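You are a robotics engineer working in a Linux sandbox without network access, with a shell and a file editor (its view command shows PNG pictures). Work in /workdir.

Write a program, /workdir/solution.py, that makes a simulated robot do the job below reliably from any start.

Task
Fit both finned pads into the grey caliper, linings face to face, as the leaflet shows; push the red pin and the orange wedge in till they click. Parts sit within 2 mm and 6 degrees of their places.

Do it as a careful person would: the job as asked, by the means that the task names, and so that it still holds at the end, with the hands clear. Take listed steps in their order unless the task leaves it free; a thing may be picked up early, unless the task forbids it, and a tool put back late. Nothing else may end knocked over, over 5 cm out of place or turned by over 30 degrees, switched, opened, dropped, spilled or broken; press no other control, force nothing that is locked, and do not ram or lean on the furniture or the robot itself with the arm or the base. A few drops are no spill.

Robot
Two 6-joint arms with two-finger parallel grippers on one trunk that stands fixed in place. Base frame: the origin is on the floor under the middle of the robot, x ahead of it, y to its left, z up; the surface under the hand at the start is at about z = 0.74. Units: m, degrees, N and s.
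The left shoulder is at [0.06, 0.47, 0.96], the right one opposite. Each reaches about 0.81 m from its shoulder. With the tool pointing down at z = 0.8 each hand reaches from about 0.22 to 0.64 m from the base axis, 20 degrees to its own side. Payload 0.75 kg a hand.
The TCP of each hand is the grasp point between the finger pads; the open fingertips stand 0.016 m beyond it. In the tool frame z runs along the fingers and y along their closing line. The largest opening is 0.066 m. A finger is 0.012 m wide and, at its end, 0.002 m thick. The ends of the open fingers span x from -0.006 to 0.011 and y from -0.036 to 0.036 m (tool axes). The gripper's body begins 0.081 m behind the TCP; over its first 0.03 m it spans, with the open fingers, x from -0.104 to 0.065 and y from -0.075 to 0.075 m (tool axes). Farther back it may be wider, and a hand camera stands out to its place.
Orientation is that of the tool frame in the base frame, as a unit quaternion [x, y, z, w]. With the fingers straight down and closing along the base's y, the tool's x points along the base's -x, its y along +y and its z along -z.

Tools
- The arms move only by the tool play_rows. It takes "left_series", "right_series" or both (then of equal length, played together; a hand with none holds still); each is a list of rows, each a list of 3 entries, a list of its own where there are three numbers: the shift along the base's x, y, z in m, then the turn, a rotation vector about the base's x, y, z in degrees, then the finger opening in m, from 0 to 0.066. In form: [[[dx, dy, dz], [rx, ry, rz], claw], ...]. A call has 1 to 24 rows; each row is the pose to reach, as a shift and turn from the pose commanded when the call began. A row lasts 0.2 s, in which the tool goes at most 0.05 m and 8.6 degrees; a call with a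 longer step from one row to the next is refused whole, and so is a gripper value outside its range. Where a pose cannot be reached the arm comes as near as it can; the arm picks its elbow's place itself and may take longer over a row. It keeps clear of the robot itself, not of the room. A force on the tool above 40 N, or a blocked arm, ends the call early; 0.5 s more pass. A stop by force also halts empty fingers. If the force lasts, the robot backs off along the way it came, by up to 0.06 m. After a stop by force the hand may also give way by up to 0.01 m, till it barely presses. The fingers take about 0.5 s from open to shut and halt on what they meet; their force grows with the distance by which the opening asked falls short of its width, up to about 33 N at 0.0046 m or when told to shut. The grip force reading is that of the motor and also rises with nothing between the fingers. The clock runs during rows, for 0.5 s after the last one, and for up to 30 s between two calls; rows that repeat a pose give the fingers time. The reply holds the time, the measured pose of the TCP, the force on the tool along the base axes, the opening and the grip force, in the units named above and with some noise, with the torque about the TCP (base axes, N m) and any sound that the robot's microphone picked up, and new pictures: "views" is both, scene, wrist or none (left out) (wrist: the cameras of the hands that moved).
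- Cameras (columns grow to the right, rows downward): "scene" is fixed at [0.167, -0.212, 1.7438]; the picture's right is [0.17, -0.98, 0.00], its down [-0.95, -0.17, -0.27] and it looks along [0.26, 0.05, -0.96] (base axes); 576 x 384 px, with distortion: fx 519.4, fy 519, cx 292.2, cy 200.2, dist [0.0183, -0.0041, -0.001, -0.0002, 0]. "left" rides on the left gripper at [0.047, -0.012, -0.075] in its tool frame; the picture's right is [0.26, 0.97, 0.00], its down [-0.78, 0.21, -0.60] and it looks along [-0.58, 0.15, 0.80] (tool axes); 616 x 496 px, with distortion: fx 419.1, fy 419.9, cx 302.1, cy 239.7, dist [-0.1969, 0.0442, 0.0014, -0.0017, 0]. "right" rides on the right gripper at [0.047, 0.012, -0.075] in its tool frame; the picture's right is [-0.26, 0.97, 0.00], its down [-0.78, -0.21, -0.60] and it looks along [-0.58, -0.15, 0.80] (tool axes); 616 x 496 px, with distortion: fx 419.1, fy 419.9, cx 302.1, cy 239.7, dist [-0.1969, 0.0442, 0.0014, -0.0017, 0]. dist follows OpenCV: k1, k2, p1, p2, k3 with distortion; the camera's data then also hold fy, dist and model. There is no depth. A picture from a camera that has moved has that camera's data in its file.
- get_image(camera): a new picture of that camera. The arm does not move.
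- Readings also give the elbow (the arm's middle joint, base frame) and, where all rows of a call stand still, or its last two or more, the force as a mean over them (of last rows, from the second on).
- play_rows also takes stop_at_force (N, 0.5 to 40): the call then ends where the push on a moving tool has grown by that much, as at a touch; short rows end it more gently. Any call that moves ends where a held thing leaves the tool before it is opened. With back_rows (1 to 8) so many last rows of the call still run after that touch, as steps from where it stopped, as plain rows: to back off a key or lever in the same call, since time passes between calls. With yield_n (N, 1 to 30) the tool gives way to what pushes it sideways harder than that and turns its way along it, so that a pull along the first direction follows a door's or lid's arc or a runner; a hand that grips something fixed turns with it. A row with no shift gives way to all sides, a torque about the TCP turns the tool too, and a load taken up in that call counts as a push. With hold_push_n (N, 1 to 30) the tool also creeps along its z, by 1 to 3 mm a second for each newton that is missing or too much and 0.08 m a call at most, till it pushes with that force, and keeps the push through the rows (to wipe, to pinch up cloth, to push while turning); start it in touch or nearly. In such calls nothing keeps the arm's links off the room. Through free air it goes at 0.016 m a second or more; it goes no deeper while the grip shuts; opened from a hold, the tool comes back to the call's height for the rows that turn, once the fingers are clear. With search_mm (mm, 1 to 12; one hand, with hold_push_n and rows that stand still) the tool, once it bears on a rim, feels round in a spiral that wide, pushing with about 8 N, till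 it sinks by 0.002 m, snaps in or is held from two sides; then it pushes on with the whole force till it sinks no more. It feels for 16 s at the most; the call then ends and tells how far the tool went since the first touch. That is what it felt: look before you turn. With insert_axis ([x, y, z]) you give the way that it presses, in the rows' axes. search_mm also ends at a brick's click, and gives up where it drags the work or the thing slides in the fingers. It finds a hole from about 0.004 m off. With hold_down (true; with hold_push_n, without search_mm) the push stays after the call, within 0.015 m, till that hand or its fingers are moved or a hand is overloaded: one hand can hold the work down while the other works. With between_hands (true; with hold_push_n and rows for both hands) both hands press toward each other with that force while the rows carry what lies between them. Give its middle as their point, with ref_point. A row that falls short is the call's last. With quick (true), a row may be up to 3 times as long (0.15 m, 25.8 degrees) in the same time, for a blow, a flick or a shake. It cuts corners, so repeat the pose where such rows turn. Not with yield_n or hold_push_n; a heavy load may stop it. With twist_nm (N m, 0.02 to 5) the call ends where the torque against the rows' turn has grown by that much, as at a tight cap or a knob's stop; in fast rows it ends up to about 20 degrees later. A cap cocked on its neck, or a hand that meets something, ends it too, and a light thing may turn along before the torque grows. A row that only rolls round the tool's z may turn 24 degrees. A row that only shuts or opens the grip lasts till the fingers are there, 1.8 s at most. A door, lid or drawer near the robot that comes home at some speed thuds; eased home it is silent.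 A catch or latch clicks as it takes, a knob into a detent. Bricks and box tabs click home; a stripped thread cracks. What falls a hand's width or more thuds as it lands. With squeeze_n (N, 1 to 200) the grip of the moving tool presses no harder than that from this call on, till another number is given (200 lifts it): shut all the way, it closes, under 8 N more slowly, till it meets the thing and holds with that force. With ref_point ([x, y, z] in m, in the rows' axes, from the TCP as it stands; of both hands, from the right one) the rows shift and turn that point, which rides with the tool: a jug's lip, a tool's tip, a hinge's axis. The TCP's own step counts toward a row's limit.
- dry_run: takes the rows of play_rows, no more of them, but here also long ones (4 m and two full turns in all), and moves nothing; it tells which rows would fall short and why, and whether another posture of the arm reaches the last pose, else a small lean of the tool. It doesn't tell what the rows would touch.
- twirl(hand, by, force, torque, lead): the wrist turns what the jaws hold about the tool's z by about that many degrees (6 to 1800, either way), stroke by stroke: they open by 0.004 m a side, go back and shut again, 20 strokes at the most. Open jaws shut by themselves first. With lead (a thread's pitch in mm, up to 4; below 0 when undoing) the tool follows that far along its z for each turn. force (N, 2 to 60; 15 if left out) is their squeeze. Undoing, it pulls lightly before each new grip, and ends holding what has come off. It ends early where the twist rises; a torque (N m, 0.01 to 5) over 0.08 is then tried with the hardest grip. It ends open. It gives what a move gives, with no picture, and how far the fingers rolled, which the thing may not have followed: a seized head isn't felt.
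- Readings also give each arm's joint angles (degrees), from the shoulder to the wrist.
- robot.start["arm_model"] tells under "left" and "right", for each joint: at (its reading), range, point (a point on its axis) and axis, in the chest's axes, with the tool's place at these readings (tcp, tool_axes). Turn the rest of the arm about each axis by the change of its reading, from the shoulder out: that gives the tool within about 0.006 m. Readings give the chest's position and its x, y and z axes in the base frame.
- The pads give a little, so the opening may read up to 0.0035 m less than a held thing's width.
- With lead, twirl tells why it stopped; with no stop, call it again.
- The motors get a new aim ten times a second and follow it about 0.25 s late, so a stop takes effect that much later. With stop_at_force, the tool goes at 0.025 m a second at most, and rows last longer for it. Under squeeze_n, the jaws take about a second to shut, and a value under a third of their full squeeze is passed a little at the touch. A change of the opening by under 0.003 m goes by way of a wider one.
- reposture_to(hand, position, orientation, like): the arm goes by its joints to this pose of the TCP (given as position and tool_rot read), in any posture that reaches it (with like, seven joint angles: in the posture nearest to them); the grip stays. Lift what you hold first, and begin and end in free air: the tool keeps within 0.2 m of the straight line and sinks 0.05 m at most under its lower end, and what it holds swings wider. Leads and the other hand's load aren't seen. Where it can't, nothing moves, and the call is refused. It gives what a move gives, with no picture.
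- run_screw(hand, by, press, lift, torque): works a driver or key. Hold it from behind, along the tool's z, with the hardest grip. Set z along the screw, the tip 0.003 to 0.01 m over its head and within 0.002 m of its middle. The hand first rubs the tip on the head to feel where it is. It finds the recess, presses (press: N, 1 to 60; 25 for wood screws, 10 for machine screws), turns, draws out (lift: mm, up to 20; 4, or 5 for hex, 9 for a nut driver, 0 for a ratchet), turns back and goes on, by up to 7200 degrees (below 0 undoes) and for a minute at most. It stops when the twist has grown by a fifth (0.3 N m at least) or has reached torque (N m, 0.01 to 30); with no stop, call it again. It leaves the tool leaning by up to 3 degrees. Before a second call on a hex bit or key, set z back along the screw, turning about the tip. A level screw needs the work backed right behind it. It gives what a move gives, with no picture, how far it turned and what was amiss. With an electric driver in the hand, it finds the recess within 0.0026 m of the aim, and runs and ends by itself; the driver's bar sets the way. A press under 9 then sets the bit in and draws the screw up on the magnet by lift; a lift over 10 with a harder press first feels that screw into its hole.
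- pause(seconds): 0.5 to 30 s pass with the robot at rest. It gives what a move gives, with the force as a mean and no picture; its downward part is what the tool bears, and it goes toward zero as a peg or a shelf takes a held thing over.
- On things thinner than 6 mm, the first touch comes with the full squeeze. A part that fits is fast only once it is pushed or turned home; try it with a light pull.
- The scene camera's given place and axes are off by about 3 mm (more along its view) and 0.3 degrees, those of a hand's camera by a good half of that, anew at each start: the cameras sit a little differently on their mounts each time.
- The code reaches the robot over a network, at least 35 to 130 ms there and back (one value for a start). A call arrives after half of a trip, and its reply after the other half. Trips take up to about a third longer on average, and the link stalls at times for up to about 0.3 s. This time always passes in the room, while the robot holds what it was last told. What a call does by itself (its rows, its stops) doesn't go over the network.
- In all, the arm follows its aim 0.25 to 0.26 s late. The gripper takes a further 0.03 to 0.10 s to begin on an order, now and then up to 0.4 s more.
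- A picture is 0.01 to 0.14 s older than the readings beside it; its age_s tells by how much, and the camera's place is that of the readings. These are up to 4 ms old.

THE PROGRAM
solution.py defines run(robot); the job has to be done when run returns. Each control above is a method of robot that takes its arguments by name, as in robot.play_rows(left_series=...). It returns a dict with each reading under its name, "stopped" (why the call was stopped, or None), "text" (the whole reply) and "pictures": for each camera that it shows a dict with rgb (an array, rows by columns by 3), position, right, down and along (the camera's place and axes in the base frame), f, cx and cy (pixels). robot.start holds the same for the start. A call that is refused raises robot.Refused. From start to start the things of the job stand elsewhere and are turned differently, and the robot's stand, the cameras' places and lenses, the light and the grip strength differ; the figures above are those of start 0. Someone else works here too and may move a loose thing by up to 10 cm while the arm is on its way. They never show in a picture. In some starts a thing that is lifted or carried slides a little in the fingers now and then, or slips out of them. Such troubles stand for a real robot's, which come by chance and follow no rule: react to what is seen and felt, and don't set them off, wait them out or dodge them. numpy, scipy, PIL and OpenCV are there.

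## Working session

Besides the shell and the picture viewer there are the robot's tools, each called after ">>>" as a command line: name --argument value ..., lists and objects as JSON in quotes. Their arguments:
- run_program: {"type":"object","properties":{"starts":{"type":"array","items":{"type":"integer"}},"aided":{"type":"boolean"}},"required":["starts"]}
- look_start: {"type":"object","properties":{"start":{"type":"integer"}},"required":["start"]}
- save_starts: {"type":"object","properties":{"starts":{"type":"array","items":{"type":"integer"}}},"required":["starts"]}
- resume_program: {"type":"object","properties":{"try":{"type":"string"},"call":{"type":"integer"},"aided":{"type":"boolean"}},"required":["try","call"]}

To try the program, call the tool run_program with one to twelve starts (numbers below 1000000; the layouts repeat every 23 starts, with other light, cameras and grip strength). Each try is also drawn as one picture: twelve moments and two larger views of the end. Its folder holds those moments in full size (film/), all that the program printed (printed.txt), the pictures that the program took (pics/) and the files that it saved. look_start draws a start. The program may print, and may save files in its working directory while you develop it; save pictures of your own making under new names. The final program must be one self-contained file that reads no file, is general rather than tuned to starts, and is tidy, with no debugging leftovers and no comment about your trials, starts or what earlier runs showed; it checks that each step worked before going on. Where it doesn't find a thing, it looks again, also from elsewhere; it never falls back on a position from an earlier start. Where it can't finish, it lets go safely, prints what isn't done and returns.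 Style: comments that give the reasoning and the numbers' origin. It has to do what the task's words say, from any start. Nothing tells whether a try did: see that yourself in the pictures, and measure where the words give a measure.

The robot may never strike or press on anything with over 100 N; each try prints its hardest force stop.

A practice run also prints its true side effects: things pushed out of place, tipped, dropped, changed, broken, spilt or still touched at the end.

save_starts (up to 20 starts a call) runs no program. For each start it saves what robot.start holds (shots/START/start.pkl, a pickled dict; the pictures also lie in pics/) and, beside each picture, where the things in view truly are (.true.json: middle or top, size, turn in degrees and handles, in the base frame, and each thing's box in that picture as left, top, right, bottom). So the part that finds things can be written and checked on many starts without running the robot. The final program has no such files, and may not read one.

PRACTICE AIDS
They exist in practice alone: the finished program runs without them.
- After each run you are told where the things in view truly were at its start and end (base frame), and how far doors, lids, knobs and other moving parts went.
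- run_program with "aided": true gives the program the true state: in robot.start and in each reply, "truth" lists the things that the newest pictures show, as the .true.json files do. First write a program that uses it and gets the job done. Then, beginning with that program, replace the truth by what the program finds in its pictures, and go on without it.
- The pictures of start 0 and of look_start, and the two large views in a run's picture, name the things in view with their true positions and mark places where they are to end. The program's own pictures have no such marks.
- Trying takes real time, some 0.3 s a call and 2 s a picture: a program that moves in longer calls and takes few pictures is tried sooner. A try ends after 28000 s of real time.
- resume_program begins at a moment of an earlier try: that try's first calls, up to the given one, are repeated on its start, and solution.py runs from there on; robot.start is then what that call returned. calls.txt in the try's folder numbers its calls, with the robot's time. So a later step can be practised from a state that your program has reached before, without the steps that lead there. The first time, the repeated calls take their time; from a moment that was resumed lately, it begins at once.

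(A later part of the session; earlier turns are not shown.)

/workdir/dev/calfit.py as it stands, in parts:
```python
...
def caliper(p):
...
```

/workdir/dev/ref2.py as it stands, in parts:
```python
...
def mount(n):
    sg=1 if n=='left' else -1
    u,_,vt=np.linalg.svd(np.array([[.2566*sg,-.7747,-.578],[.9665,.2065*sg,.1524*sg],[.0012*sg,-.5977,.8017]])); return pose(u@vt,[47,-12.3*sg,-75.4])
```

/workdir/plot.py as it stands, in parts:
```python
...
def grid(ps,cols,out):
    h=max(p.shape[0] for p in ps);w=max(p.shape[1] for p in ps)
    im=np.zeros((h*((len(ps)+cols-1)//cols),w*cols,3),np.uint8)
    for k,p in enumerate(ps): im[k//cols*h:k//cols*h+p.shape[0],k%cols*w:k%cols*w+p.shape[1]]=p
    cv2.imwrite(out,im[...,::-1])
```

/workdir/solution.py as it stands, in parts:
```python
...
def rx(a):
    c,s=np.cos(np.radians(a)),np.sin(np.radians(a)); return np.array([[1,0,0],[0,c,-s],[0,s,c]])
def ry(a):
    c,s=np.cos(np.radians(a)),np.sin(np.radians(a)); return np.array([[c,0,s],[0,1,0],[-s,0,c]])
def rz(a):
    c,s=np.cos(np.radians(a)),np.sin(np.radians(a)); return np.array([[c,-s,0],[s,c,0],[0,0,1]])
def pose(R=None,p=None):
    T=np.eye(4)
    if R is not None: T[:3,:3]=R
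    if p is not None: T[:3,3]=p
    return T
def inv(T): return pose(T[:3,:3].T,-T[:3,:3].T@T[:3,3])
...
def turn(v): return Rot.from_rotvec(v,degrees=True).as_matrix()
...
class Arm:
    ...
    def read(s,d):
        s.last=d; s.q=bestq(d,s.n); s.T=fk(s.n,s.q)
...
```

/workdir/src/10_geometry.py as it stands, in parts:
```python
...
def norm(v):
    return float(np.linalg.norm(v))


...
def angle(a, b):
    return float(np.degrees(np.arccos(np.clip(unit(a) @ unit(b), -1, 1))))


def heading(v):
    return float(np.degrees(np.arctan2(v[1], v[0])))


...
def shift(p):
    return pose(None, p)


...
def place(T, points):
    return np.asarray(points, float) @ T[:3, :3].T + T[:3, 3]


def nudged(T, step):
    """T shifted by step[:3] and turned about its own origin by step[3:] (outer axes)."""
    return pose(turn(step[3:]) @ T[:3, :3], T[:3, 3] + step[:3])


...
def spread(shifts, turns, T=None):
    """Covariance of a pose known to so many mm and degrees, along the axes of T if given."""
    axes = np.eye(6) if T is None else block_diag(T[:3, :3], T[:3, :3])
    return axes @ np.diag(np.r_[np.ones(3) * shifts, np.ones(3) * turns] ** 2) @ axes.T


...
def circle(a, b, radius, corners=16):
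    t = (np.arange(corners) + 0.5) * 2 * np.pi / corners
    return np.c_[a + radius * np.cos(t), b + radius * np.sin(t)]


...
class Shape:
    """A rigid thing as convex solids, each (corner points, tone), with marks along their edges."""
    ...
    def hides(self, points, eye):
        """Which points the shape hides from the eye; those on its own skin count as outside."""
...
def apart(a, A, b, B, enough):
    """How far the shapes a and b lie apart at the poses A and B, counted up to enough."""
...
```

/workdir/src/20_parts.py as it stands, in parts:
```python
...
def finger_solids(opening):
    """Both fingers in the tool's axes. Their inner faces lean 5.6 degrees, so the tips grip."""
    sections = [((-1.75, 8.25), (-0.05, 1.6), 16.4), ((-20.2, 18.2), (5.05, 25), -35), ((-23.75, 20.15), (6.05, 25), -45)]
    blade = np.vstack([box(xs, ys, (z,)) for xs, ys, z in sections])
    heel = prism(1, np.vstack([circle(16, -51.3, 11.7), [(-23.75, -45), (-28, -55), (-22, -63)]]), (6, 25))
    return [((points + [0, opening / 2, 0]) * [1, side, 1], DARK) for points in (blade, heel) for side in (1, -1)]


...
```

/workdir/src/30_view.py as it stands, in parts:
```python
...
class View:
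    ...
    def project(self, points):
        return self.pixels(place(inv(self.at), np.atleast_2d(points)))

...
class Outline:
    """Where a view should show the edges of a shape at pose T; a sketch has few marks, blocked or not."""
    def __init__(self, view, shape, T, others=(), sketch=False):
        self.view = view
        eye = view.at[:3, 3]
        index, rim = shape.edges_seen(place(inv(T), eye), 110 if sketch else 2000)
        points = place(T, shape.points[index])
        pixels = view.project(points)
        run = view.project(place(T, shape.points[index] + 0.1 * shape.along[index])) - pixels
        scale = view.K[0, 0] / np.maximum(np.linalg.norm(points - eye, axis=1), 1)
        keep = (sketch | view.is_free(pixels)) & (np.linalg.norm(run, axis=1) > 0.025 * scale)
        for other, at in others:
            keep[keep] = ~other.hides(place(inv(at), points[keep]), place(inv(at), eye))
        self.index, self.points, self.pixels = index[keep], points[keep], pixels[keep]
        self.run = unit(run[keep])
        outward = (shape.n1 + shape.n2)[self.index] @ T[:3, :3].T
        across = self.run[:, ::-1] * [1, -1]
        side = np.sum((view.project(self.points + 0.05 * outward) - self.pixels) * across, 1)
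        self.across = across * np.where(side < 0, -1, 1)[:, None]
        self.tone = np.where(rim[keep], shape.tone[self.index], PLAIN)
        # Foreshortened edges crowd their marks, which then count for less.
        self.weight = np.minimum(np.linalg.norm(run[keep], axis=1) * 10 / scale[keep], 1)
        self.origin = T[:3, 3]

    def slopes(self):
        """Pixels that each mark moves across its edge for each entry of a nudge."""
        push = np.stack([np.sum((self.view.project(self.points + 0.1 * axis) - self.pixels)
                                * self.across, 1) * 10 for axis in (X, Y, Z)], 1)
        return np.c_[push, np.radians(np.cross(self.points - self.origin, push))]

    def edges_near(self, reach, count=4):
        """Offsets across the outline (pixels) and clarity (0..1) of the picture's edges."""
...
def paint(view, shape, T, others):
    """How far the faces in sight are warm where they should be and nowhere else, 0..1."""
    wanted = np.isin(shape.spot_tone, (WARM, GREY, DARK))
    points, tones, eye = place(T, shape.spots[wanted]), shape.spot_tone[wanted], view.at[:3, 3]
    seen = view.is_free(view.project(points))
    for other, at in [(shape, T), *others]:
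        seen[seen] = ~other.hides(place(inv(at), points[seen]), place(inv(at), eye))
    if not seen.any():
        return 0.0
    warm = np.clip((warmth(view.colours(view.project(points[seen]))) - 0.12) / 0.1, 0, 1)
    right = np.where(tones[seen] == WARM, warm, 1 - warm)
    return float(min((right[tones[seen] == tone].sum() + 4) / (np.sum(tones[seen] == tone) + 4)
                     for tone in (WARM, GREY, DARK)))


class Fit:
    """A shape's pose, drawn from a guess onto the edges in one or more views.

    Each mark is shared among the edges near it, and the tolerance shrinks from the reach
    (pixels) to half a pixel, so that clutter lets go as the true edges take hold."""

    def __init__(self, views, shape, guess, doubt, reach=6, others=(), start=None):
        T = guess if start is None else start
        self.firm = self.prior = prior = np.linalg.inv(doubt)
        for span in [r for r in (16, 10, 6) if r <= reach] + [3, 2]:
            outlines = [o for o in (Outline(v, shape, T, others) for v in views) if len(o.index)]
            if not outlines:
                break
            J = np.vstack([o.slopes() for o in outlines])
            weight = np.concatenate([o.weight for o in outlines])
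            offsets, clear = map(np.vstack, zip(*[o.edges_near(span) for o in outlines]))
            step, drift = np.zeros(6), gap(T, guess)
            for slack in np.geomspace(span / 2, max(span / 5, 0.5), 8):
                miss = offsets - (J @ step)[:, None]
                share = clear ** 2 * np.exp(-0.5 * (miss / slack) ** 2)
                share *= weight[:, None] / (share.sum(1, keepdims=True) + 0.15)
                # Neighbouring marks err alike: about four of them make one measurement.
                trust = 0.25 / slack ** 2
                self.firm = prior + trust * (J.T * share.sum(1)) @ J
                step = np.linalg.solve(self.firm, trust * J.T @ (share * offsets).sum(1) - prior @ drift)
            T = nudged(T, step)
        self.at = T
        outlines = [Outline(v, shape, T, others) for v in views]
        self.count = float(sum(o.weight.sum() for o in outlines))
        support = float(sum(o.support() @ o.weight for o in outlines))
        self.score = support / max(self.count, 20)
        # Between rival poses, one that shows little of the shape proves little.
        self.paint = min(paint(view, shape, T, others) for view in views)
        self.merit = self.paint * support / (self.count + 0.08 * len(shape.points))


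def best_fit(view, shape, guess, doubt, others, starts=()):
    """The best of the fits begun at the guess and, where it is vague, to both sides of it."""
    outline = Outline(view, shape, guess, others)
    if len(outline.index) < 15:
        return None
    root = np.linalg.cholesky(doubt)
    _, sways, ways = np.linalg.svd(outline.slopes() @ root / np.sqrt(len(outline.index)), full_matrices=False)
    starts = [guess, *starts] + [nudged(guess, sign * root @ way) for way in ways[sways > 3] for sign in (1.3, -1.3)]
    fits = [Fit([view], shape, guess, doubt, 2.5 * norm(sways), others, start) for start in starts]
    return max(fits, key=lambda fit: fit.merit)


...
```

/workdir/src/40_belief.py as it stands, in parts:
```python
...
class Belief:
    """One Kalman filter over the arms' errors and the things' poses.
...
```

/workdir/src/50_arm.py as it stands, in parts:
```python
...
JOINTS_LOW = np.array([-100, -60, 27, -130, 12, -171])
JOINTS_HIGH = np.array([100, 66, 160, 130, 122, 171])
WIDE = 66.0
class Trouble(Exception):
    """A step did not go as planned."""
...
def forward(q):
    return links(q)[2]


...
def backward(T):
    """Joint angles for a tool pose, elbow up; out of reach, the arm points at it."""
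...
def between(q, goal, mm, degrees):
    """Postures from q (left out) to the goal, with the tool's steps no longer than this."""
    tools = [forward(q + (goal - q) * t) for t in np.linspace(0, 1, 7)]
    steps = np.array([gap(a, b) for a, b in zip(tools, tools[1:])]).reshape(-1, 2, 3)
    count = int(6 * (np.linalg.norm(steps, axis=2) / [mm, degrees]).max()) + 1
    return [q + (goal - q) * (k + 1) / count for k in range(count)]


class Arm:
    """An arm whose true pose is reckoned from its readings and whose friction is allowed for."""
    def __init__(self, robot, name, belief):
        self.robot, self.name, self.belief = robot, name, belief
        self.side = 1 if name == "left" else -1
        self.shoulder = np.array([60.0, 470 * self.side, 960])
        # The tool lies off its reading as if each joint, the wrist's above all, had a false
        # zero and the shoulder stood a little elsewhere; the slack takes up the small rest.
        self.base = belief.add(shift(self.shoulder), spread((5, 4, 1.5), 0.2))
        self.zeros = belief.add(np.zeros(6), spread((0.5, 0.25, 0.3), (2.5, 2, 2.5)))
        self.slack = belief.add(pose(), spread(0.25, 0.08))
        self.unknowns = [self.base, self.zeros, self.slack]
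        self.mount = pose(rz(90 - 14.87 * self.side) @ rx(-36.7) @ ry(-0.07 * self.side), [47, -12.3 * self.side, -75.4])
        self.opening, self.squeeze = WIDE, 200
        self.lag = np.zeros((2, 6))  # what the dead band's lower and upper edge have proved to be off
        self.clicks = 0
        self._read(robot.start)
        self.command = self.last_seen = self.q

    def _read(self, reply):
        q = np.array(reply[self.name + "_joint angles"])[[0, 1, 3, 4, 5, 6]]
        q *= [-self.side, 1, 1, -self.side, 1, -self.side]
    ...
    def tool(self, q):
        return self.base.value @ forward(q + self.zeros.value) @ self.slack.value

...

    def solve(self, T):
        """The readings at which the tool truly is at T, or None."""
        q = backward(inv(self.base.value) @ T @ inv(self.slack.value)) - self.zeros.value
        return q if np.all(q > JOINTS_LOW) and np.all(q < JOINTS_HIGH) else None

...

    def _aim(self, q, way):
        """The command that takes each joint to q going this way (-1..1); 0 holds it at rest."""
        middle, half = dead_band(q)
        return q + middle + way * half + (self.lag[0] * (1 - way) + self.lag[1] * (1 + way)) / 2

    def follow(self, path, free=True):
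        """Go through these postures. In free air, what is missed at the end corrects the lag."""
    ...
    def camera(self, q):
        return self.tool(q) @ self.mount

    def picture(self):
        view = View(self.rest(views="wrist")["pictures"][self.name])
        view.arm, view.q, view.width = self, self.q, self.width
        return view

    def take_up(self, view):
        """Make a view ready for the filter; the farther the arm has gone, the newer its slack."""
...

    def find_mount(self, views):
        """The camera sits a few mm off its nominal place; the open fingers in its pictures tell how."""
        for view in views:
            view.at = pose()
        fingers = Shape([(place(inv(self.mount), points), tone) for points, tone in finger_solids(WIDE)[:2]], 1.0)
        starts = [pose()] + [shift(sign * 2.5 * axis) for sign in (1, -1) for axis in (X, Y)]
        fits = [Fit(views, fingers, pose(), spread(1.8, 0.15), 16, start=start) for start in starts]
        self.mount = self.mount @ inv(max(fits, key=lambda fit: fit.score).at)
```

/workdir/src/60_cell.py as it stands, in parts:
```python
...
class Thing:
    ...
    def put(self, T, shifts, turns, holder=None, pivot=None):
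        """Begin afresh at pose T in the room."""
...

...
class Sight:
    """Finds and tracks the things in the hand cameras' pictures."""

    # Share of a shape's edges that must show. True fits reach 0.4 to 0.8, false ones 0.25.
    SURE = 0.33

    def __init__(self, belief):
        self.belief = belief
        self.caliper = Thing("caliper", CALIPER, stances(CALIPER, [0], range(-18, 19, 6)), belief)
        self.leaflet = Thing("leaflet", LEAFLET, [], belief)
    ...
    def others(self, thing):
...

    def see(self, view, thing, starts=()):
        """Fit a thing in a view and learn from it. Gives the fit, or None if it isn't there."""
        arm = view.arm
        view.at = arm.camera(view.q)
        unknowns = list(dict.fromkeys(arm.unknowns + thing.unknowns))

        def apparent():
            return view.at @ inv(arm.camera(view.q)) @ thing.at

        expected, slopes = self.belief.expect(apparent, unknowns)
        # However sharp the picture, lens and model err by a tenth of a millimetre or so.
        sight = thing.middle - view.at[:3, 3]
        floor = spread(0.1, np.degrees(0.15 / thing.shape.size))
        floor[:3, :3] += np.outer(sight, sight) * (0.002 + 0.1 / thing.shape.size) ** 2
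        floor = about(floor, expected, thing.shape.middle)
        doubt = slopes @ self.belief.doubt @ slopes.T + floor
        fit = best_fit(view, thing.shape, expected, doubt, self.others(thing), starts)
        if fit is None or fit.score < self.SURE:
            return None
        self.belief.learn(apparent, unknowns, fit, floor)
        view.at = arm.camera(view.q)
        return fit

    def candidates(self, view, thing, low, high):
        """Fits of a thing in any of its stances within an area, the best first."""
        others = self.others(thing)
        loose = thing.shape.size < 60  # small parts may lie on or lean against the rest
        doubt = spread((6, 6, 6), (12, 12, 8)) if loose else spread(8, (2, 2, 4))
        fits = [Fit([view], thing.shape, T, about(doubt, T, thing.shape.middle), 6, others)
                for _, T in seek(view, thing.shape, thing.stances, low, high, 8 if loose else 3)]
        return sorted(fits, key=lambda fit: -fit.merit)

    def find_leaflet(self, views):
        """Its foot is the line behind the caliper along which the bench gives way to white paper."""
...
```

View /workdir/v/a.png

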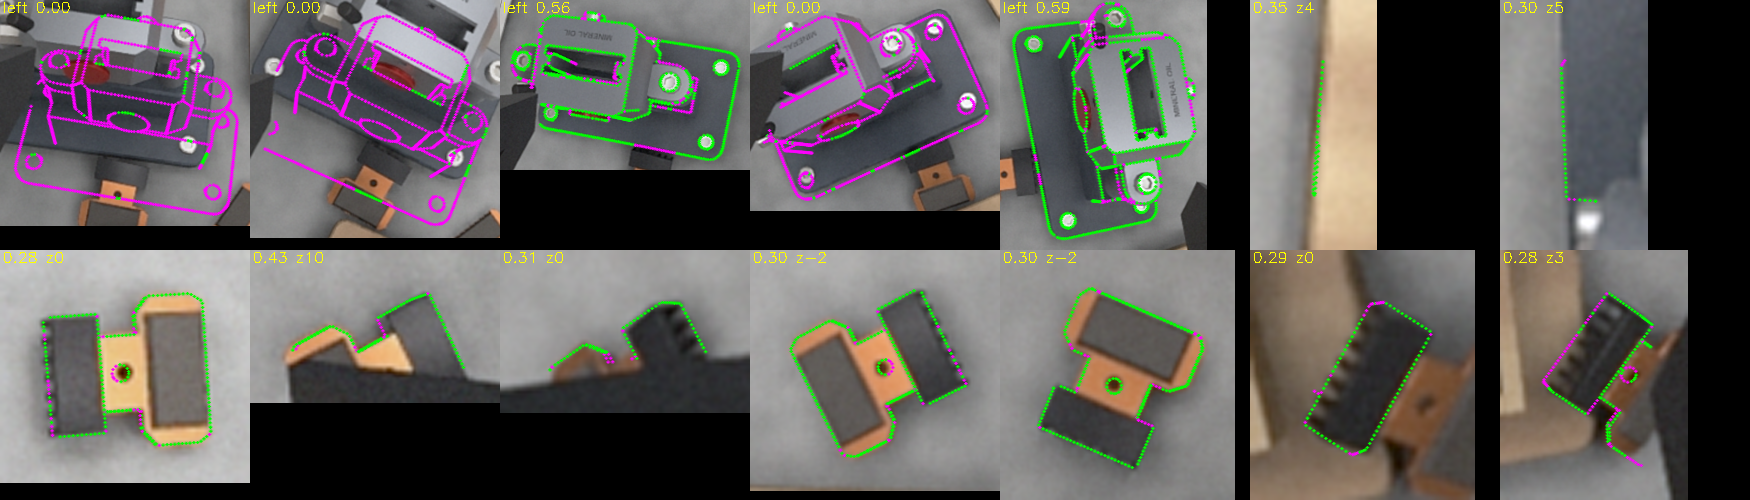

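```bash
cd /workdir && python3 - <<'E'
p='src/30_view.py'; s=open(p).read()
s=s.replace('''        self.weight = np.minimum(np.linalg.norm(run[keep], axis=1) * 10 / scale[keep], 1)
''','''        weight = np.minimum(np.linalg.norm(run, axis=1) * 10 / scale, 1)
        self.weight, self.hidden = weight[keep], float(weight[~keep].sum())
''')
s=s.replace('''        # Between rival poses, one that shows little of the shape proves little.
        self.paint = min(paint(view, shape, T, others) for view in views)
        self.merit = self.paint * support / (self.count + 0.08 * len(shape.points))''','''        self.paint = min(paint(view, shape, T, others) for view in views)
        # Between rival poses, one that shows little of the shape proves little.
        self.merit = self.paint * support / (self.count + 0.3 * sum(o.hidden for o in outlines) + 10)''')
s=s.replace('''    return float(min((right[tones[seen] == tone].sum() + 4) / (np.sum(tones[seen] == tone) + 4)
                     for tone in (WARM, GREY, DARK)))''','''    worst = min((right[tones[seen] == tone].sum() + 3) / (np.sum(tones[seen] == tone) + 4) for tone in set(tones))
    # Blur spoils up to a quarter of the spots, those near edges.
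    return float(min(worst / 0.75, 1))''')
# single view
a=s.index('class Fit:'); b=s.index('def best_fit')
s=s[:a]+'''class Fit:
    """A shape's pose, drawn from a guess onto the edges in a view.

    Each mark is shared among the edges near it, and the tolerance shrinks from the reach
    (pixels) to half a pixel, so that clutter lets go as the true edges take hold."""

    def __init__(self, view, shape, guess, doubt, reach=6, others=(), start=None):
        T = guess if start is None else start
        self.firm = self.prior = np.linalg.inv(doubt)
        for span in [r for r in (16, 10, 6) if r <= reach] + [3, 2]:
            outline = Outline(view, shape, T, others)
            if not len(outline.index):
                break
            J, (offsets, clear) = outline.slopes(), outline.edges_near(span)
            step, drift = np.zeros(6), gap(T, guess)
            for slack in np.geomspace(span / 2, max(span / 5, 0.5), 8):
                miss = offsets - (J @ step)[:, None]
                share = clear ** 2 * np.exp(-0.5 * (miss / slack) ** 2)
                share *= outline.weight[:, None] / (share.sum(1, keepdims=True) + 0.15)
                # Neighbouring marks err alike: about four of them make one measurement.
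                trust = 0.25 / slack ** 2
                self.firm = self.prior + trust * (J.T * share.sum(1)) @ J
                step = np.linalg.solve(self.firm, trust * J.T @ (share * offsets).sum(1) - self.prior @ drift)
            T = nudged(T, step)
        outline = Outline(view, shape, T, others)
        support = float(outline.support() @ outline.weight)
        self.view, self.at, self.count = view, T, float(outline.weight.sum())
        self.score = paint(view, shape, T, others) * support / (self.count + 5)
        # Between rival poses, one that shows little of the shape proves little.
        self.merit = self.score * self.count / (self.count + 0.3 * outline.hidden + 5)


'''+s[b:]
s=s.replace("Fit([view], shape","Fit(view, shape").replace("2.5 * norm(sways)","1.5 * norm(sways) + 2").replace("for way in ways[sways > 3] for sign in (1.3, -1.3)","for way in ways[sways > 4] for sign in (0.8, -0.8)")
open(p,'w').write(s)
p='src/50_arm.py'; s=open(p).read()
a=s.index('    def find_mount')
s=s[:a]+'''    def find_mount(self, views):
        """The camera sits a few mm off its nominal place; the open fingers in its pictures tell how."""
        fingers = Shape([(place(inv(self.mount), points), tone) for points, tone in finger_solids(WIDE)[:2]], 1.0)
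        steps = []
        for view in views:
            view.at = pose()
            steps.append(gap(best_fit(view, fingers, pose(), spread(2.5, 0.15), []).at, pose()))
        self.mount = self.mount @ inv(nudged(pose(), np.median(steps, axis=0)))


'''
s=s.replace('''    def solve(self, T):
        """The readings at which the tool truly is at T, or None."""
        q = backward(inv(self.base.value) @ T @ inv(self.slack.value)) - self.zeros.value
        return''','''    def nearest(self, T):
        q = backward(inv(self.base.value) @ T @ inv(self.slack.value)) - self.zeros.value
        return np.clip(q, JOINTS_LOW, JOINTS_HIGH)

    def solve(self, T):
        """The readings at which the tool truly is at T, or None."""
        q = self.nearest(T)
        return''')
s=s.replace('''        self.command = self.last_seen = self.q
''','''        self.command = self.last_seen = self.q
        # High over its own side of the bench, out of the other arm's way.
        self.parked = self.nearest(pose(ry(180), [300, 340 * self.side, 1030]))
''')
open(p,'w').write(s)
p='src/60_cell.py'; s=open(p).read()
s=s.replace("Fit([view], thing","Fit(view, thing")
s=s.replace('''        fit = best_fit(view, thing.shape, expected, doubt, self.others(thing), starts)
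        if fit is None or fit.score < self.SURE:
''','''        fit = best_fit(view, thing.shape, expected, 2 ** 2 * doubt, self.others(thing), starts)
        if fit and fit.score < 1.4 * self.SURE:
            wider = best_fit(view, thing.shape, expected, 5 ** 2 * doubt, self.others(thing))
            fit = wider if wider.merit > 1.15 * fit.merit else fit
        if fit is None or fit.score < self.SURE:
''')
open(p,'w').write(s)
E
mv src/60_cell.py src/60_sight.py
cat > src/65_cell.py <<'E'
# ---------------------------------------------------------------- getting about


def strain(q):
    """How awkward a posture is: near a straight elbow or wrist, or near the end of a joint."""
    low, high = np.array([-90, -50, 48, -115, 25, -160]), np.array([90, 60, 150, 115, 108, 160])
    return float(np.sum(((q - np.clip(q, low, high)) / 10) ** 2))


class Cell(Sight):
    """Both arms among the things: looks round, and moves one arm at a time without touching."""

    def __init__(self, robot):
        super().__init__(Belief())
        self.arms = [Arm(robot, name, self.belief) for name in ("right", "left")]

    def obstacles(self, *but):
        """Shapes and poses of all that is in the way."""
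        things = [(t.shape, t.at) for t in self.things if t.known and t not in but and t.holder not in self.arms]
        return [(shape, self.caliper.at) for shape in SURROUNDINGS if self.caliper.known] + things

    @staticmethod
    def room(T, opening, obstacles, enough, loads=()):
        """How near a hand at T comes to anything, up to enough; its body keeps 5 mm more."""
        bodies = [(FINGER, T @ np.diag([1, side, 1, 1]) @ shift([0, opening / 2, 0]), 0) for side in (1, -1)]
        for shape, at, spare in bodies + [(HAND, T, 5)] + [(shape, T @ held, 0) for shape, held in loads]:
            for other, there in obstacles:
                enough = apart(shape, at, other, there, enough + spare) - spare
                if enough < 0:
                    return enough
        return enough

    def travel(self, arm, goal):
        """Go to a posture, with the other arm parked: directly, or lifted over what is in the way."""
        for other in self.arms:
            if other is not arm and goal is not arm.parked and np.abs(other.q - other.parked).max() > 8:
                self.travel(other, other.parked)
        obstacles = self.obstacles()
        loads = [(t.shape, t.unknown.value) for t in self.things if t.holder is arm]

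        def room(q):
            return self.room(arm.tool(q), max(arm.width, arm.opening), obstacles, 25, loads)

        def lifted(q, height):
            return arm.nearest(shift(height * Z) @ arm.tool(q))

        # The arm cuts corners and sags by some mm; only at its ends may a way be tight.
        ends = [(arm.tool(q)[:3, 3], min(room(q), 10) - 1) for q in (arm.q, goal)]
        lifts = sorted(itertools.product((0, 40, 90, 150), repeat=2), key=sum)
        routes = [[lifted(arm.q, a), *via, lifted(goal, b), goal] for via in ([], [arm.parked]) for a, b in lifts]
        for route in routes:
            way = [q for a, b in zip([arm.q] + route, route) for q in between(a, b, 15, 8)]
            if all(room(q) > min(20, *[least + 0.2 * norm(arm.tool(q)[:3, 3] - end) for end, least in ends])
                   for q in way[::3] + way):
                return arm.follow([b for a, b in zip([arm.q] + route, route) if np.abs(a - b).max() > 0.01] or [goal])
        raise Trouble(f"no free way for the {arm.name} arm")

    def viewpoints(self, arm, point, distance):
        """Postures in which the camera has the point in the free upper part of its picture."""
        tilts = [np.eye(3)] + [turn(tilt * rz(way) @ X) for tilt in (18, 36, 52) for way in range(0, 360, 30)]
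        found = [(arm.solve(pose(tilt @ rz(roll) @ rx(180), point) @ pose(rx(-12), -distance * Z) @ inv(arm.mount)),
                  angle(tilt[:, 2], Z)) for tilt in tilts for roll in range(0, 360, 30)]
        return [(q, tilt) for q, tilt in found if q is not None and arm.tool(q)[2, 2] < -0.3]

    def look(self, arm, q):
        self.travel(arm, q)
        return arm.take_up(arm.picture())

    def look_at(self, thing, distance, arms, earlier=()):
        """A picture that shows as much of a thing as can be, and from elsewhere than earlier ones."""
        options, obstacles, spots = [], self.obstacles(), place(thing.at, thing.shape.points[::10])
        for arm in arms:
            for q, tilt in self.viewpoints(arm, thing.middle, distance):
                sight = arm.camera(q)[:3, 3] - thing.middle
                alike = sum(max(0, 45 - angle(sight, view.at[:3, 3] - thing.middle)) / 15
                            + max(0, 90 - norm(q - view.q)) / 45 for view in earlier)
                options.append((strain(q) / 2 + tilt / 40 + norm(q - arm.q) / 200 + alike, arm, q))
        best = None
        for cost, arm, q in sorted(options, key=lambda option: option[0]):
            if best and cost > best[0]:
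                break
            if self.room(arm.tool(q), WIDE, obstacles, 30) > 25:
                eye = arm.camera(q)[:3, 3]
                cost += 6 * sum(shape.hides(place(inv(at), spots), place(inv(at), eye)).mean()
                                for shape, at in self.others(thing))
                best = (cost, arm, q) if not best or cost < best[0] else best
        if not best:
            raise Trouble(f"no hand gets a view of the {thing.name}")
        best[1].opening = WIDE
        return self.look(*best[1:])

    def overview(self, arm, y, x=420):
        """The posture that shows the bench's whole depth round this y, from 360 mm above it."""
        return arm.nearest(pose(ry(-14) @ rz(90) @ rx(180), [x, y, BENCH]) @ shift(-360 * Z) @ inv(arm.mount))

    def survey(self):
        """Look over the bench with both hands, calibrate them on the caliper and find all things."""
        for arm in sorted(self.arms, key=lambda arm: -arm.side * arm.at[1, 3]):
            arm.park()
        views = []
        for arm, ys in zip(self.arms, ((-230, -130, -30), (290, 170, 50))):
            own = []
            for y in ys:
                self.travel(arm, self.overview(arm, y))
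                own.append(arm.picture())
            arm.find_mount(own)
            views += [arm.take_up(view) for view in own]
        self.calibrate(views)
        for view in views:
            view.at = view.arm.camera(view.q)
        self.find_leaflet(views)
        return views

    def calibrate(self, views):
        fits = [fit for view in views for fit in self.candidates(view, self.caliper, (380, -220), (580, 230))[:1]]
        fits = sorted([fit for fit in fits if fit.merit > self.SURE], key=lambda fit: -fit.merit)
        if not fits:
            raise Trouble("the caliper is not to be seen")
        seen = [(fit.view, inv(fit.view.at) @ fit.at) for fit in fits]
        # It is bolted flat to the bench, which gives the arms their level and height.
        T = fits[0].at
        self.caliper.put(pose(rz(heading(T[:, 0])), [*T[:2, 3], BENCH]), (25, 25, 1.5), (0.15, 0.15, 6), pivot=0 * Z)
        for view, T in seen:
            self.see(view, self.caliper, [view.arm.camera(view.q) @ T])
        for arm in self.arms[::-1]:
            earlier = []
            for distance in (330, 270, 270):
                view = self.look_at(self.caliper, distance, [arm], earlier)
                earlier.append(view)
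                if not self.see(view, self.caliper):
                    spot = self.caliper.at[:2, 3]
                    fits = self.candidates(view, self.caliper, spot - 75, spot + 75)
                    self.see(view, self.caliper, [fit.at for fit in fits])


E
python3 - <<'E'
p='/workdir/src/50_arm.py'; s=open(p).read()
s=s.replace('''    def _aim(self''','''    def park(self):
        """Rows count from a command that no reading shows; a move to a given pose makes it known."""
        T = shift(self.shoulder) @ forward(self.parked)
        reply = self.robot.reposture_to(hand=self.name, position=(T[:3, 3] / 1000).tolist(),
                                        orientation=Rotation.from_matrix(T[:3, :3]).as_quat().tolist())
        self._read(reply)
        self.command = self.parked

    def _aim(self''')
open(p,'w').write(s)
E
cat > dev/hooks.py <<'E'

# ================================================================ development hooks
import pickle as _pk, time as _time
np.set_printoptions(precision=2, suppress=True, linewidth=200)
class _Robot:
    def __init__(s, r):
        s.r = r; s.start = r.start; s.Refused = r.Refused; s.n = 0; s.log = [('start', {}, r.start)]; s.last = r.start; s.truth = r.start.get('truth')
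    def __getattr__(s, name):
        def f(**k):
            d = getattr(s.r, name)(**k); s.n += 1; s.log.append((name, k, d)); s.last = d
            if d.get('pictures'): s.truth = d.get('truth')
            extra = [l for l in d['text'].split('\n') if not l.startswith(('t:', 'left_', 'right_', 'chest', 'left joints', 'right joints', 'pic')) and l.strip()]
            if extra or d['stopped']: print('   [%d] !!' % s.n, d['stopped'], extra)
            return d
        return f
_R = [None]; _IMS = []
def _say(*a): print('[%d %.0fs]' % (_R[0].n, _R[0].last['t']), *a)
def _draw(view, shape, T, others, label):
    o = Outline(view, shape, T, others); px = view.project(place(T, shape.corners))
    bx = np.r_[np.clip(px.min(0) - 25, 0, [560, 440]), np.clip(px.max(0) + 25, 50, view.free.shape[::-1])].astype(int)
    bx[2:] = np.maximum(bx[2:], bx[:2] + 50)
    s = min(300 / (bx[2] - bx[0]), 300 / (bx[3] - bx[1]))
    im = cv2.resize(view.rgb[bx[1]:bx[3], bx[0]:bx[2]], None, fx=s, fy=s, interpolation=cv2.INTER_CUBIC); im = (255 * np.clip(im / 255, 0, 1) ** .65).astype('uint8')
    for p, w in zip(o.pixels, o.support()):
        cv2.circle(im, tuple(np.round(((p - bx[:2] + .5) * s - .5) * 8).astype(int)), 6, (0, 255, 0) if w > .3 else (255, 0, 255), -1, cv2.LINE_AA, 3)
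    cv2.putText(im, '#%d ' % len(_IMS) + label, (2, 12), 0, .42, (255, 255, 0)); _IMS.append(im)
_see = Sight.see
def _see2(self, view, thing, *a, **k):
    before = inv(view.arm.camera(view.q)) @ thing.at
    f = _see(self, view, thing, *a, **k)
    after = inv(view.arm.camera(view.q)) @ thing.at; M = shift(thing.shape.middle)
    _say('  see #%d' % len(_IMS), view.arm.name[0], thing.name, '%.2f n%d' % (f.score, f.count) if f else 'NOT SEEN', gap(view.at @ after @ M, view.at @ before @ M).round(1) if f else '')
    _draw(view, thing.shape, thing.at, self.others(thing), '[%d] %s %.2f' % (_R[0].n, thing.name, f.score if f else 0))
    return f
Sight.see = _see2
_follow = Arm.follow
_MOVES = []
def _follow2(self, path, *a, **k):
    q0 = self.q
    try: _follow(self, path, *a, **k)
    finally: _MOVES.append(dict(n=_R[0].n, arm=self.name, q0=q0, goal=path[-1], q=self.q, cmd=self.command, lag=self.lag.copy(), rows=len(path)))
Arm.follow = _follow2
def _wrap(cls, name):
    old = getattr(cls, name, None)
    if old is None: return
    def new(self, *a, **k):
        _say(name, *[getattr(x, 'name', None) or (x if isinstance(x, (int, float, str)) else '') for x in a]); return old(self, *a, **k)
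    setattr(cls, name, new)
_run = run
def run(robot):
    _R[0] = r = _Robot(robot); t0 = _time.process_time()
    try: _run(r)
    finally:
        _say('end; cpu %.0fs' % (_time.process_time() - t0))
        if not getattr(robot, 'offline', False): _pk.dump(dict(log=r.log, ims=_IMS, moves=_MOVES), open('log.pkl', 'wb'))
E
cat > dev/build.py <<'E'
import sys,glob
fs=sorted(glob.glob('src/*.py'))+[f'dev/{a}.py' for a in sys.argv[1:]]
s=''.join(open(f).read().strip('\n')+'\n\n\n' for f in fs).rstrip('\n')+'\n'
compile(s,'solution.py','exec'); open('solution.py','w').write(s); print(s.count('\n'),'lines')
E
cat > dev/x1.py <<'E'
def run(robot):
    c=Cell(robot)
    c.survey()
    for a in c.arms: print(a.name,a.zeros.value,a.lag,a.mount[:3,3])
E
python3 dev/build.py x1 hooks
```

```text
1151 lines
```

>>> run_program --starts '[10,5]'

```text
start 10: the program crashed; ended at 20 s after 14 calls; force stops 1, the hardest at 40 N; side effects: none; picture: runs/011_start10/film.png
truly, at the start (base frame, m): finned pad middle [0.481, -0.062, 0.743], turned -94.0 degrees; finned pad middle [0.401, -0.057, 0.743], turned 150.0 degrees; pad pin middle [0.315, -0.189, 0.766], turned 20.0 degrees; transport wedge middle [0.385, -0.187, 0.779], turned -84.0 degrees; pad board middle [0.45, 0.015, 0.752], turned -90.0 degrees; bar end stopper middle [0.4, 0.242, 0.768], turned -90.0 degrees; lock collar middle [0.4, 0.304, 0.772], turned 2.0 degrees; pin board middle [0.351, -0.189, 0.754], turned -84.0 degrees; right grip rest middle [0.4, 0.36, 0.756], turned -90.0 degrees; flanged grip middle [0.4, 0.397, 0.772], turned -3.0 degrees; chain box middle [0.375, -0.43, 0.754], turned -2.0 degrees; brake leaflet middle [0.705, -0.122, 0.873], turned -96.0 degrees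; address label middle [0.54, -0.49, 0.815], turned -90.0 degrees; cleat box middle [0.36, -0.51, 0.753], turned 3.0 degrees
truly, at the end (base frame, m): finned pad middle [0.481, -0.062, 0.743], turned -94.0 degrees; finned pad middle [0.401, -0.057, 0.743], turned 150.0 degrees; pad pin middle [0.315, -0.189, 0.766], turned 20.0 degrees; transport wedge middle [0.385, -0.187, 0.779], turned -84.0 degrees; pad board middle [0.45, 0.015, 0.752], turned -90.0 degrees; bar end stopper middle [0.4, 0.242, 0.768], turned -90.0 degrees; chain box middle [0.375, -0.43, 0.754], turned -2.0 degrees; lock collar middle [0.4, 0.304, 0.772], turned 2.0 degrees; pin board middle [0.351, -0.189, 0.754], turned -84.0 degrees; cleat box middle [0.36, -0.51, 0.753], turned 3.0 degrees; address label middle [0.54, -0.49, 0.815], turned -90.0 degrees; sealant bottle middle [0.335, -0.585, 0.777], turned -90.0 degrees; right grip rest middle [0.4, 0.36, 0.756], turned -90.0 degrees; rim tape roll middle [0.42, -0.585, 0.753], turned -90.0 degrees; label feeder middle [0.566, -0.49, 0.777], turned -90.0 degrees; flanged grip middle [0.4, 0.397, 0.772], turned -3.0 degrees
   [14] !! stopped in row 5 (left hand): the force on the tool passed its limit at 40 N (the readings are from after the stop); the commanded pose is now the measured one ['stops so far: 1, the hardest at 40 N', 'stopped in row 5 (left hand): the force on the tool passed its limit at 40 N (the readings are from after the stop); the commanded pose is now the measured one']
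[14 20s] end; cpu 1s
Traceback (most recent call last):
  File "solution.py", line 1148, in run
    try: _run(r)
         ~~~~^^^
  File "solution.py", line 1094, in run
    c.survey()
    ~~~~~~~~^^
  File "solution.py", line 1060, in survey
    self.travel(arm, self.overview(arm, y))
    ~~~~~~~~~~~^^^^^^^^^^^^^^^^^^^^^^^^^^^^
  File "solution.py", line 1011, in travel
    return arm.follow([b for a, b in zip([arm.q] + route, route) if np.abs(a - b).max() > 0.01] or [goal])
           ~~~~~~~~~~^^^^^^^^^^^^^^^^^^^^^^^^^^^^^^^^^^^^^^^^^^^^^^^^^^^^^^^^^^^^^^^^^^^^^^^^^^^^^^^^^^^^^
  File "solution.py", line 1136, in _follow2
    try: _follow(self, path, *a, **k)
         ~~~~~~~^^^^^^^^^^^^^^^^^^^^^
  File "solution.py", line 786, in follow
    self._play(commands + commands[-1:])
    ~~~~~~~~~~^^^^^^^^^^^^^^^^^^^^^^^^^^
  File "solution.py", line 762, in _play
    raise Trouble(f"the {self.name} arm was stopped: {reply['stopped']}")
<run_path>.Trouble: the left arm was stopped: stopped in row 5 (left hand): the force on the tool passed its limit at 40 N (the readings are from after the stop); the commanded pose is now the measured one

start 5: the program ran to its end; ended at 61 s after 28 calls; force stops 0; side effects: none; picture: runs/011_start5/film.png
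truly, at the start (base frame, m): finned pad middle [0.328, 0.058, 0.743], turned 118.0 degrees; finned pad middle [0.509, 0.05, 0.743], turned -51.0 degrees; pad pin middle [0.367, -0.245, 0.766], turned 4.0 degrees; transport wedge middle [0.435, -0.262, 0.779], turned -100.0 degrees; pin board middle [0.401, -0.255, 0.754], turned -100.0 degrees; pad board middle [0.4, 0.065, 0.752], turned -90.0 degrees; chain box middle [0.325, -0.38, 0.754], turned -2.0 degrees; address label middle [0.49, -0.44, 0.815], turned -90.0 degrees; bar end stopper middle [0.35, 0.292, 0.768], turned -90.0 degrees; label feeder middle [0.516, -0.44, 0.777], turned -90.0 degrees; cleat box middle [0.31, -0.46, 0.753], turned 3.0 degrees; brake leaflet middle [0.651, -0.076, 0.873], turned -96.0 degrees; lock collar middle [0.35, 0.353, 0.772], turned 2.0 degrees; sealant bottle middle [0.285, -0.535, 0.777], turned -90.0 degrees; rim tape roll middle [0.37, -0.535, 0.753], turned -90.0 degrees
truly, at the end (base frame, m): finned pad middle [0.328, 0.058, 0.743], turned 118.0 degrees; finned pad middle [0.509, 0.05, 0.743], turned -51.0 degrees; pad pin middle [0.367, -0.245, 0.766], turned 4.0 degrees; transport wedge middle [0.435, -0.262, 0.779], turned -100.0 degrees; pin board middle [0.401, -0.255, 0.754], turned -100.0 degrees; address label middle [0.49, -0.44, 0.815], turned -90.0 degrees; brake leaflet middle [0.651, -0.076, 0.873], turned -96.0 degrees; chain box middle [0.325, -0.38, 0.754], turned -2.0 degrees; lock collar middle [0.35, 0.353, 0.772], turned 2.0 degrees; bar end stopper middle [0.35, 0.292, 0.768], turned -90.0 degrees; label feeder middle [0.516, -0.44, 0.777], turned -90.0 degrees; flanged grip middle [0.35, 0.447, 0.772], turned -3.0 degrees; right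 grip rest middle [0.35, 0.41, 0.756], turned -90.0 degrees; pad board middle [0.4, 0.065, 0.752], turned -90.0 degrees; cleat box middle [0.31, -0.46, 0.753], turned 3.0 degrees; rim tape roll middle [0.37, -0.535, 0.753], turned -90.0 degrees
truly, parts that move: shipping carton left bottom flap turns from 90 (shut) to 0 (open) degrees: 0 at the start, 0 to 0 on the way, 0 at the end
[15 21s]   see #0 r caliper 0.57 n797 [ 1.5 -1.6 -0.4  1.8  1.7 -0. ]
[15 21s]   see #1 r caliper 0.55 n809 [-0.9 -0.6 -0.2 -0.1 -0.   0.1]
[15 21s]   see #2 l caliper 0.54 n847 [-0.5 15.7 -5.5  2.7 -0.1 -0.2]
[17 30s]   see #3 l caliper 0.58 n791 [ 0.8  2.2 -0.3  0.1 -0.3 -0.1]
[19 34s]   see #4 l caliper NOT SEEN 
[19 34s]   see #5 l caliper NOT SEEN 
[21 42s]   see #6 l caliper 0.55 n869 [ 0.7 -0.1 -0.4 -0.1 -0.1  0.1]
[24 50s]   see #7 r caliper 0.52 n743 [ 0.1  0.   0.1  0.   0.  -0. ]
[26 55s]   see #8 r caliper 0.48 n724 [-0.5 -0.7 -0.6 -0.1  0.   0.1]
[28 61s]   see #9 r caliper 0.58 n951 [-0.7 -0.5 -0.6 -0.1  0.1 -0. ]
right [ 0.15  0.06 -0.34 -1.93  0.1   1.44] [[-0.24 -0.71  0.01  0.29  0.13 -0.37]
 [-0.24 -0.71  0.01  0.29  0.13 -0.37]] [ 47.79  14.43 -77.68]
left [ 0.03  0.11 -0.38 -1.92 -1.75 -0.25] [[-0.01 -0.89  0.16 -0.11 -0.05  0.05]
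 [-0.01 -0.89  0.16 -0.11 -0.05  0.05]] [ 46.71 -11.49 -73.86]
[28 61s] end; cpu 14s
```

```bash
cd /workdir && rm -f v/*.png && cat > dev/show.py <<'E'
# show.py run start [overlay numbers | pN for the picture of call N]
import sys,pickle,glob,os,cv2,numpy as np; sys.path.insert(0,'.')
from plot import grid
for f in glob.glob('v/*.png'): os.remove(f)
D=pickle.load(open(glob.glob('runs/*%s_start%s/log.pkl'%(sys.argv[1].zfill(3),sys.argv[2]))[0],'rb')); ims=[];big=False
for a in sys.argv[3:] or ['0-999']:
    if a[0]=='p':
        for p in D['log'][int(a[1:])][2]['pictures'].values():
            im=(255*(np.asarray(p['rgb'])/255.)**.7).astype('uint8'); cv2.putText(im,a,(2,12),0,.5,(255,255,0)); ims.append(im); big=True
    else:
        r=list(map(int,a.split('-'))); ims+=D['ims'][r[0]:r[-1]+1]
grid(ims,min(len(ims),3 if big else 6),'v/a.png')
E
python3 dev/show.py 11 5 3-5 p19; python3 - <<'E'
import pickle,numpy as np
np.set_printoptions(precision=2,suppress=True,linewidth=200)
for s in (10,5):
    D=pickle.load(open(f'/workdir/runs/011_start{s}/log.pkl','rb'))
    for m in D['moves']: print(m['n'],m['arm'][0],m['goal'].round(),'miss',m['goal']-m['q'],'cmd-q',m['cmd']-m['q'],D['log'][m['n']][2][m['arm']+'_wrist_force'])
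    for i in (1,2):
        n,k,d=D['log'][i]; print(k,d[k['hand']+'_position'],d[k['hand']+'_joint angles'])
E
```

```text
Traceback (most recent call last):
  File "/workdir/dev/show.py", line 5, in <module>
    D=pickle.load(open(glob.glob('runs/*%s_start%s/log.pkl'%(sys.argv[1].zfill(3),sys.argv[2]))[0],'rb')); ims=[];big=False
                       ~~~~~~~~~~~~~~~~~~~~~~~~~~~~~~~~~~~~~~~~~~~~~~~~~~~~~~~~~~~~~~~~~~~~~~~~^^^
IndexError: list index out of range
Traceback (most recent call last):
  File "<stdin>", line 4, in <module>
FileNotFoundError: [Errno 2] No such file or directory: '/workdir/runs/011_start10/log.pkl'
```

View /workdir/v/a.png

```text
The path /workdir/v/a.png does not exist. Please provide a valid path.
```

View /workdir/runs/011_start10/film.png

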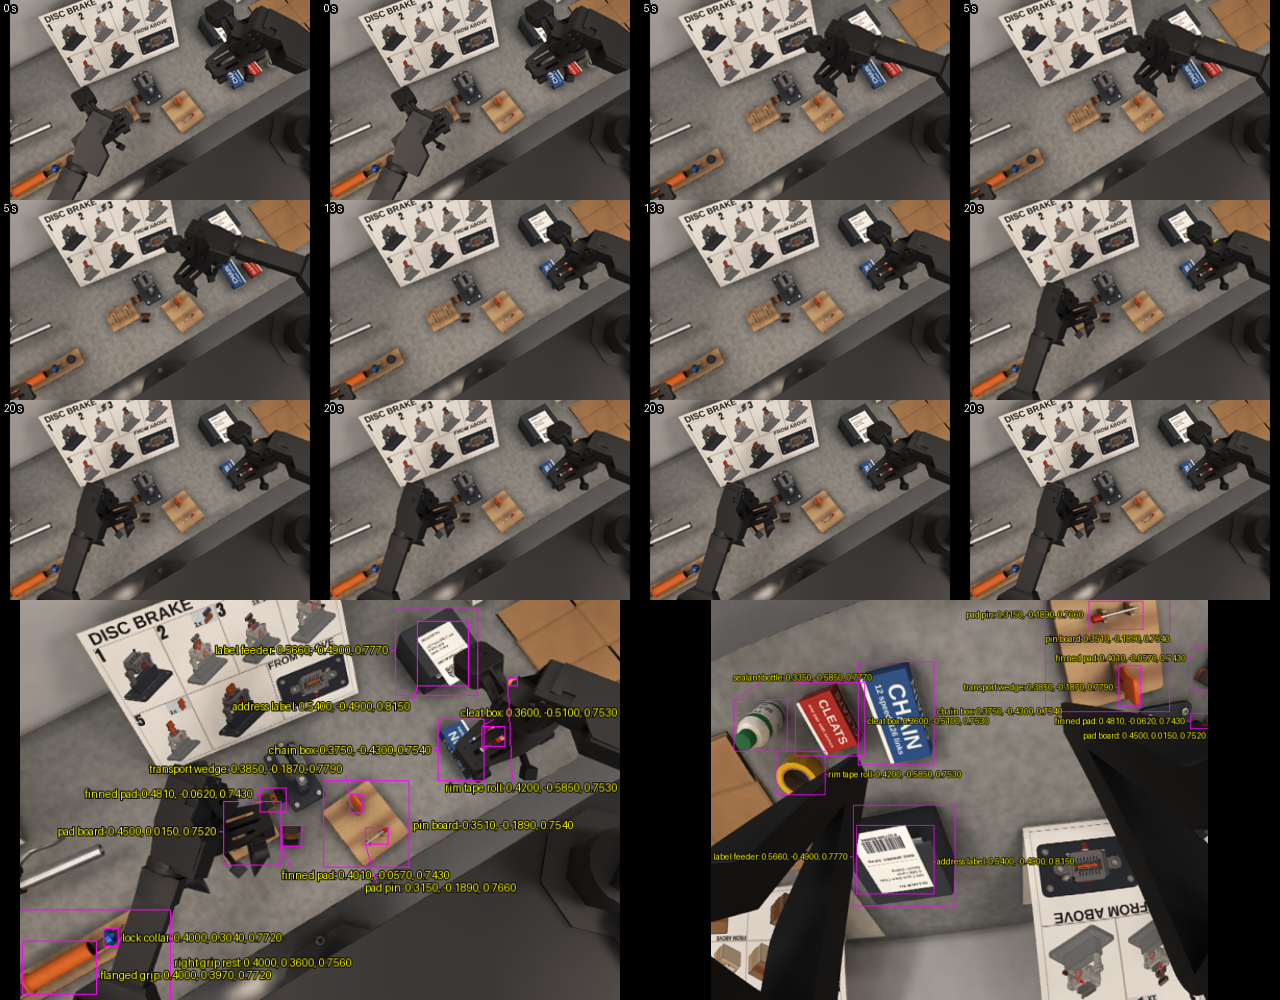

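```bash
cd /workdir && ls -la runs/011_start5 runs/011_start10 runs/010_start1; cat runs/011_start10/calls.txt | tail -3; ls runs/011_start10/pics; cat runs/011_start10/pics/013_left.json
```

```text
runs/010_start1:
total 18472
drwxr-xr-x  4 agent agent     4096 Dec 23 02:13 .
drwxr-xr-x 26 agent agent     4096 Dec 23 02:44 ..
-rw-r--r--  1 agent agent      806 Jan  1  1970 calls.txt
drwxr-xr-x  2 agent agent     4096 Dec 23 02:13 film
-rw-r--r--  1 agent agent  1527532 Jan  1  1970 film.png
-rw-r--r--  1 agent agent 17356701 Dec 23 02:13 log.pkl
drwxr-xr-x  2 agent agent     4096 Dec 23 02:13 pics
-rw-r--r--  1 agent agent        0 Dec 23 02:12 printed.txt
-rw-r--r--  1 agent agent     6261 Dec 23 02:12 solution.py

runs/011_start10:
total 1240
drwxr-xr-x  4 agent agent    4096 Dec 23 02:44 .
drwxr-xr-x 26 agent agent    4096 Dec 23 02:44 ..
-rw-r--r--  1 agent agent     269 Jan  1  1970 calls.txt
drwxr-xr-x  2 agent agent    4096 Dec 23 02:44 film
-rw-r--r--  1 agent agent 1186207 Jan  1  1970 film.png
drwxr-xr-x  2 agent agent    4096 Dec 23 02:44 pics
-rw-r--r--  1 agent agent    1746 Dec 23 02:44 printed.txt
-rw-r--r--  1 agent agent   57121 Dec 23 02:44 solution.py

runs/011_start5:
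total 1348
drwxr-xr-x  4 agent agent    4096 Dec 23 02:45 .
drwxr-xr-x 26 agent agent    4096 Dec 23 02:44 ..
-rw-r--r--  1 agent agent     550 Jan  1  1970 calls.txt
drwxr-xr-x  2 agent agent    4096 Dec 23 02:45 film
-rw-r--r--  1 agent agent 1297636 Jan  1  1970 film.png
drwxr-xr-x  2 agent agent    4096 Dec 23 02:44 pics
-rw-r--r--  1 agent agent     949 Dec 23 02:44 printed.txt
-rw-r--r--  1 agent agent   57121 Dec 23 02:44 solution.py
12 16.8 s play_rows
13 17.6 s play_rows
14 19.7 s play_rows
000_left.json
000_left.png
000_right.json
000_right.png
000_scene.json
000_scene.png
004_right.json
004_right.png
007_right.json
007_right.png
009_right.json
009_right.png
013_left.json
013_left.png
015_left.json
015_left.png
{"position": [0.3348, 0.2881, 1.0847], "right": [-0.001, 1.0, 0.0058], "down": [0.9745, -0.0003, 0.2244], "along": [0.2244, 0.0059, -0.9745], "f": 419.1, "cx": 302.1, "cy": 239.7, "fy": 419.9, "dist": [-0.1969, 0.0442, 0.0014, -0.0017, 0], "model": "radial", "age_s": 0.029}
```

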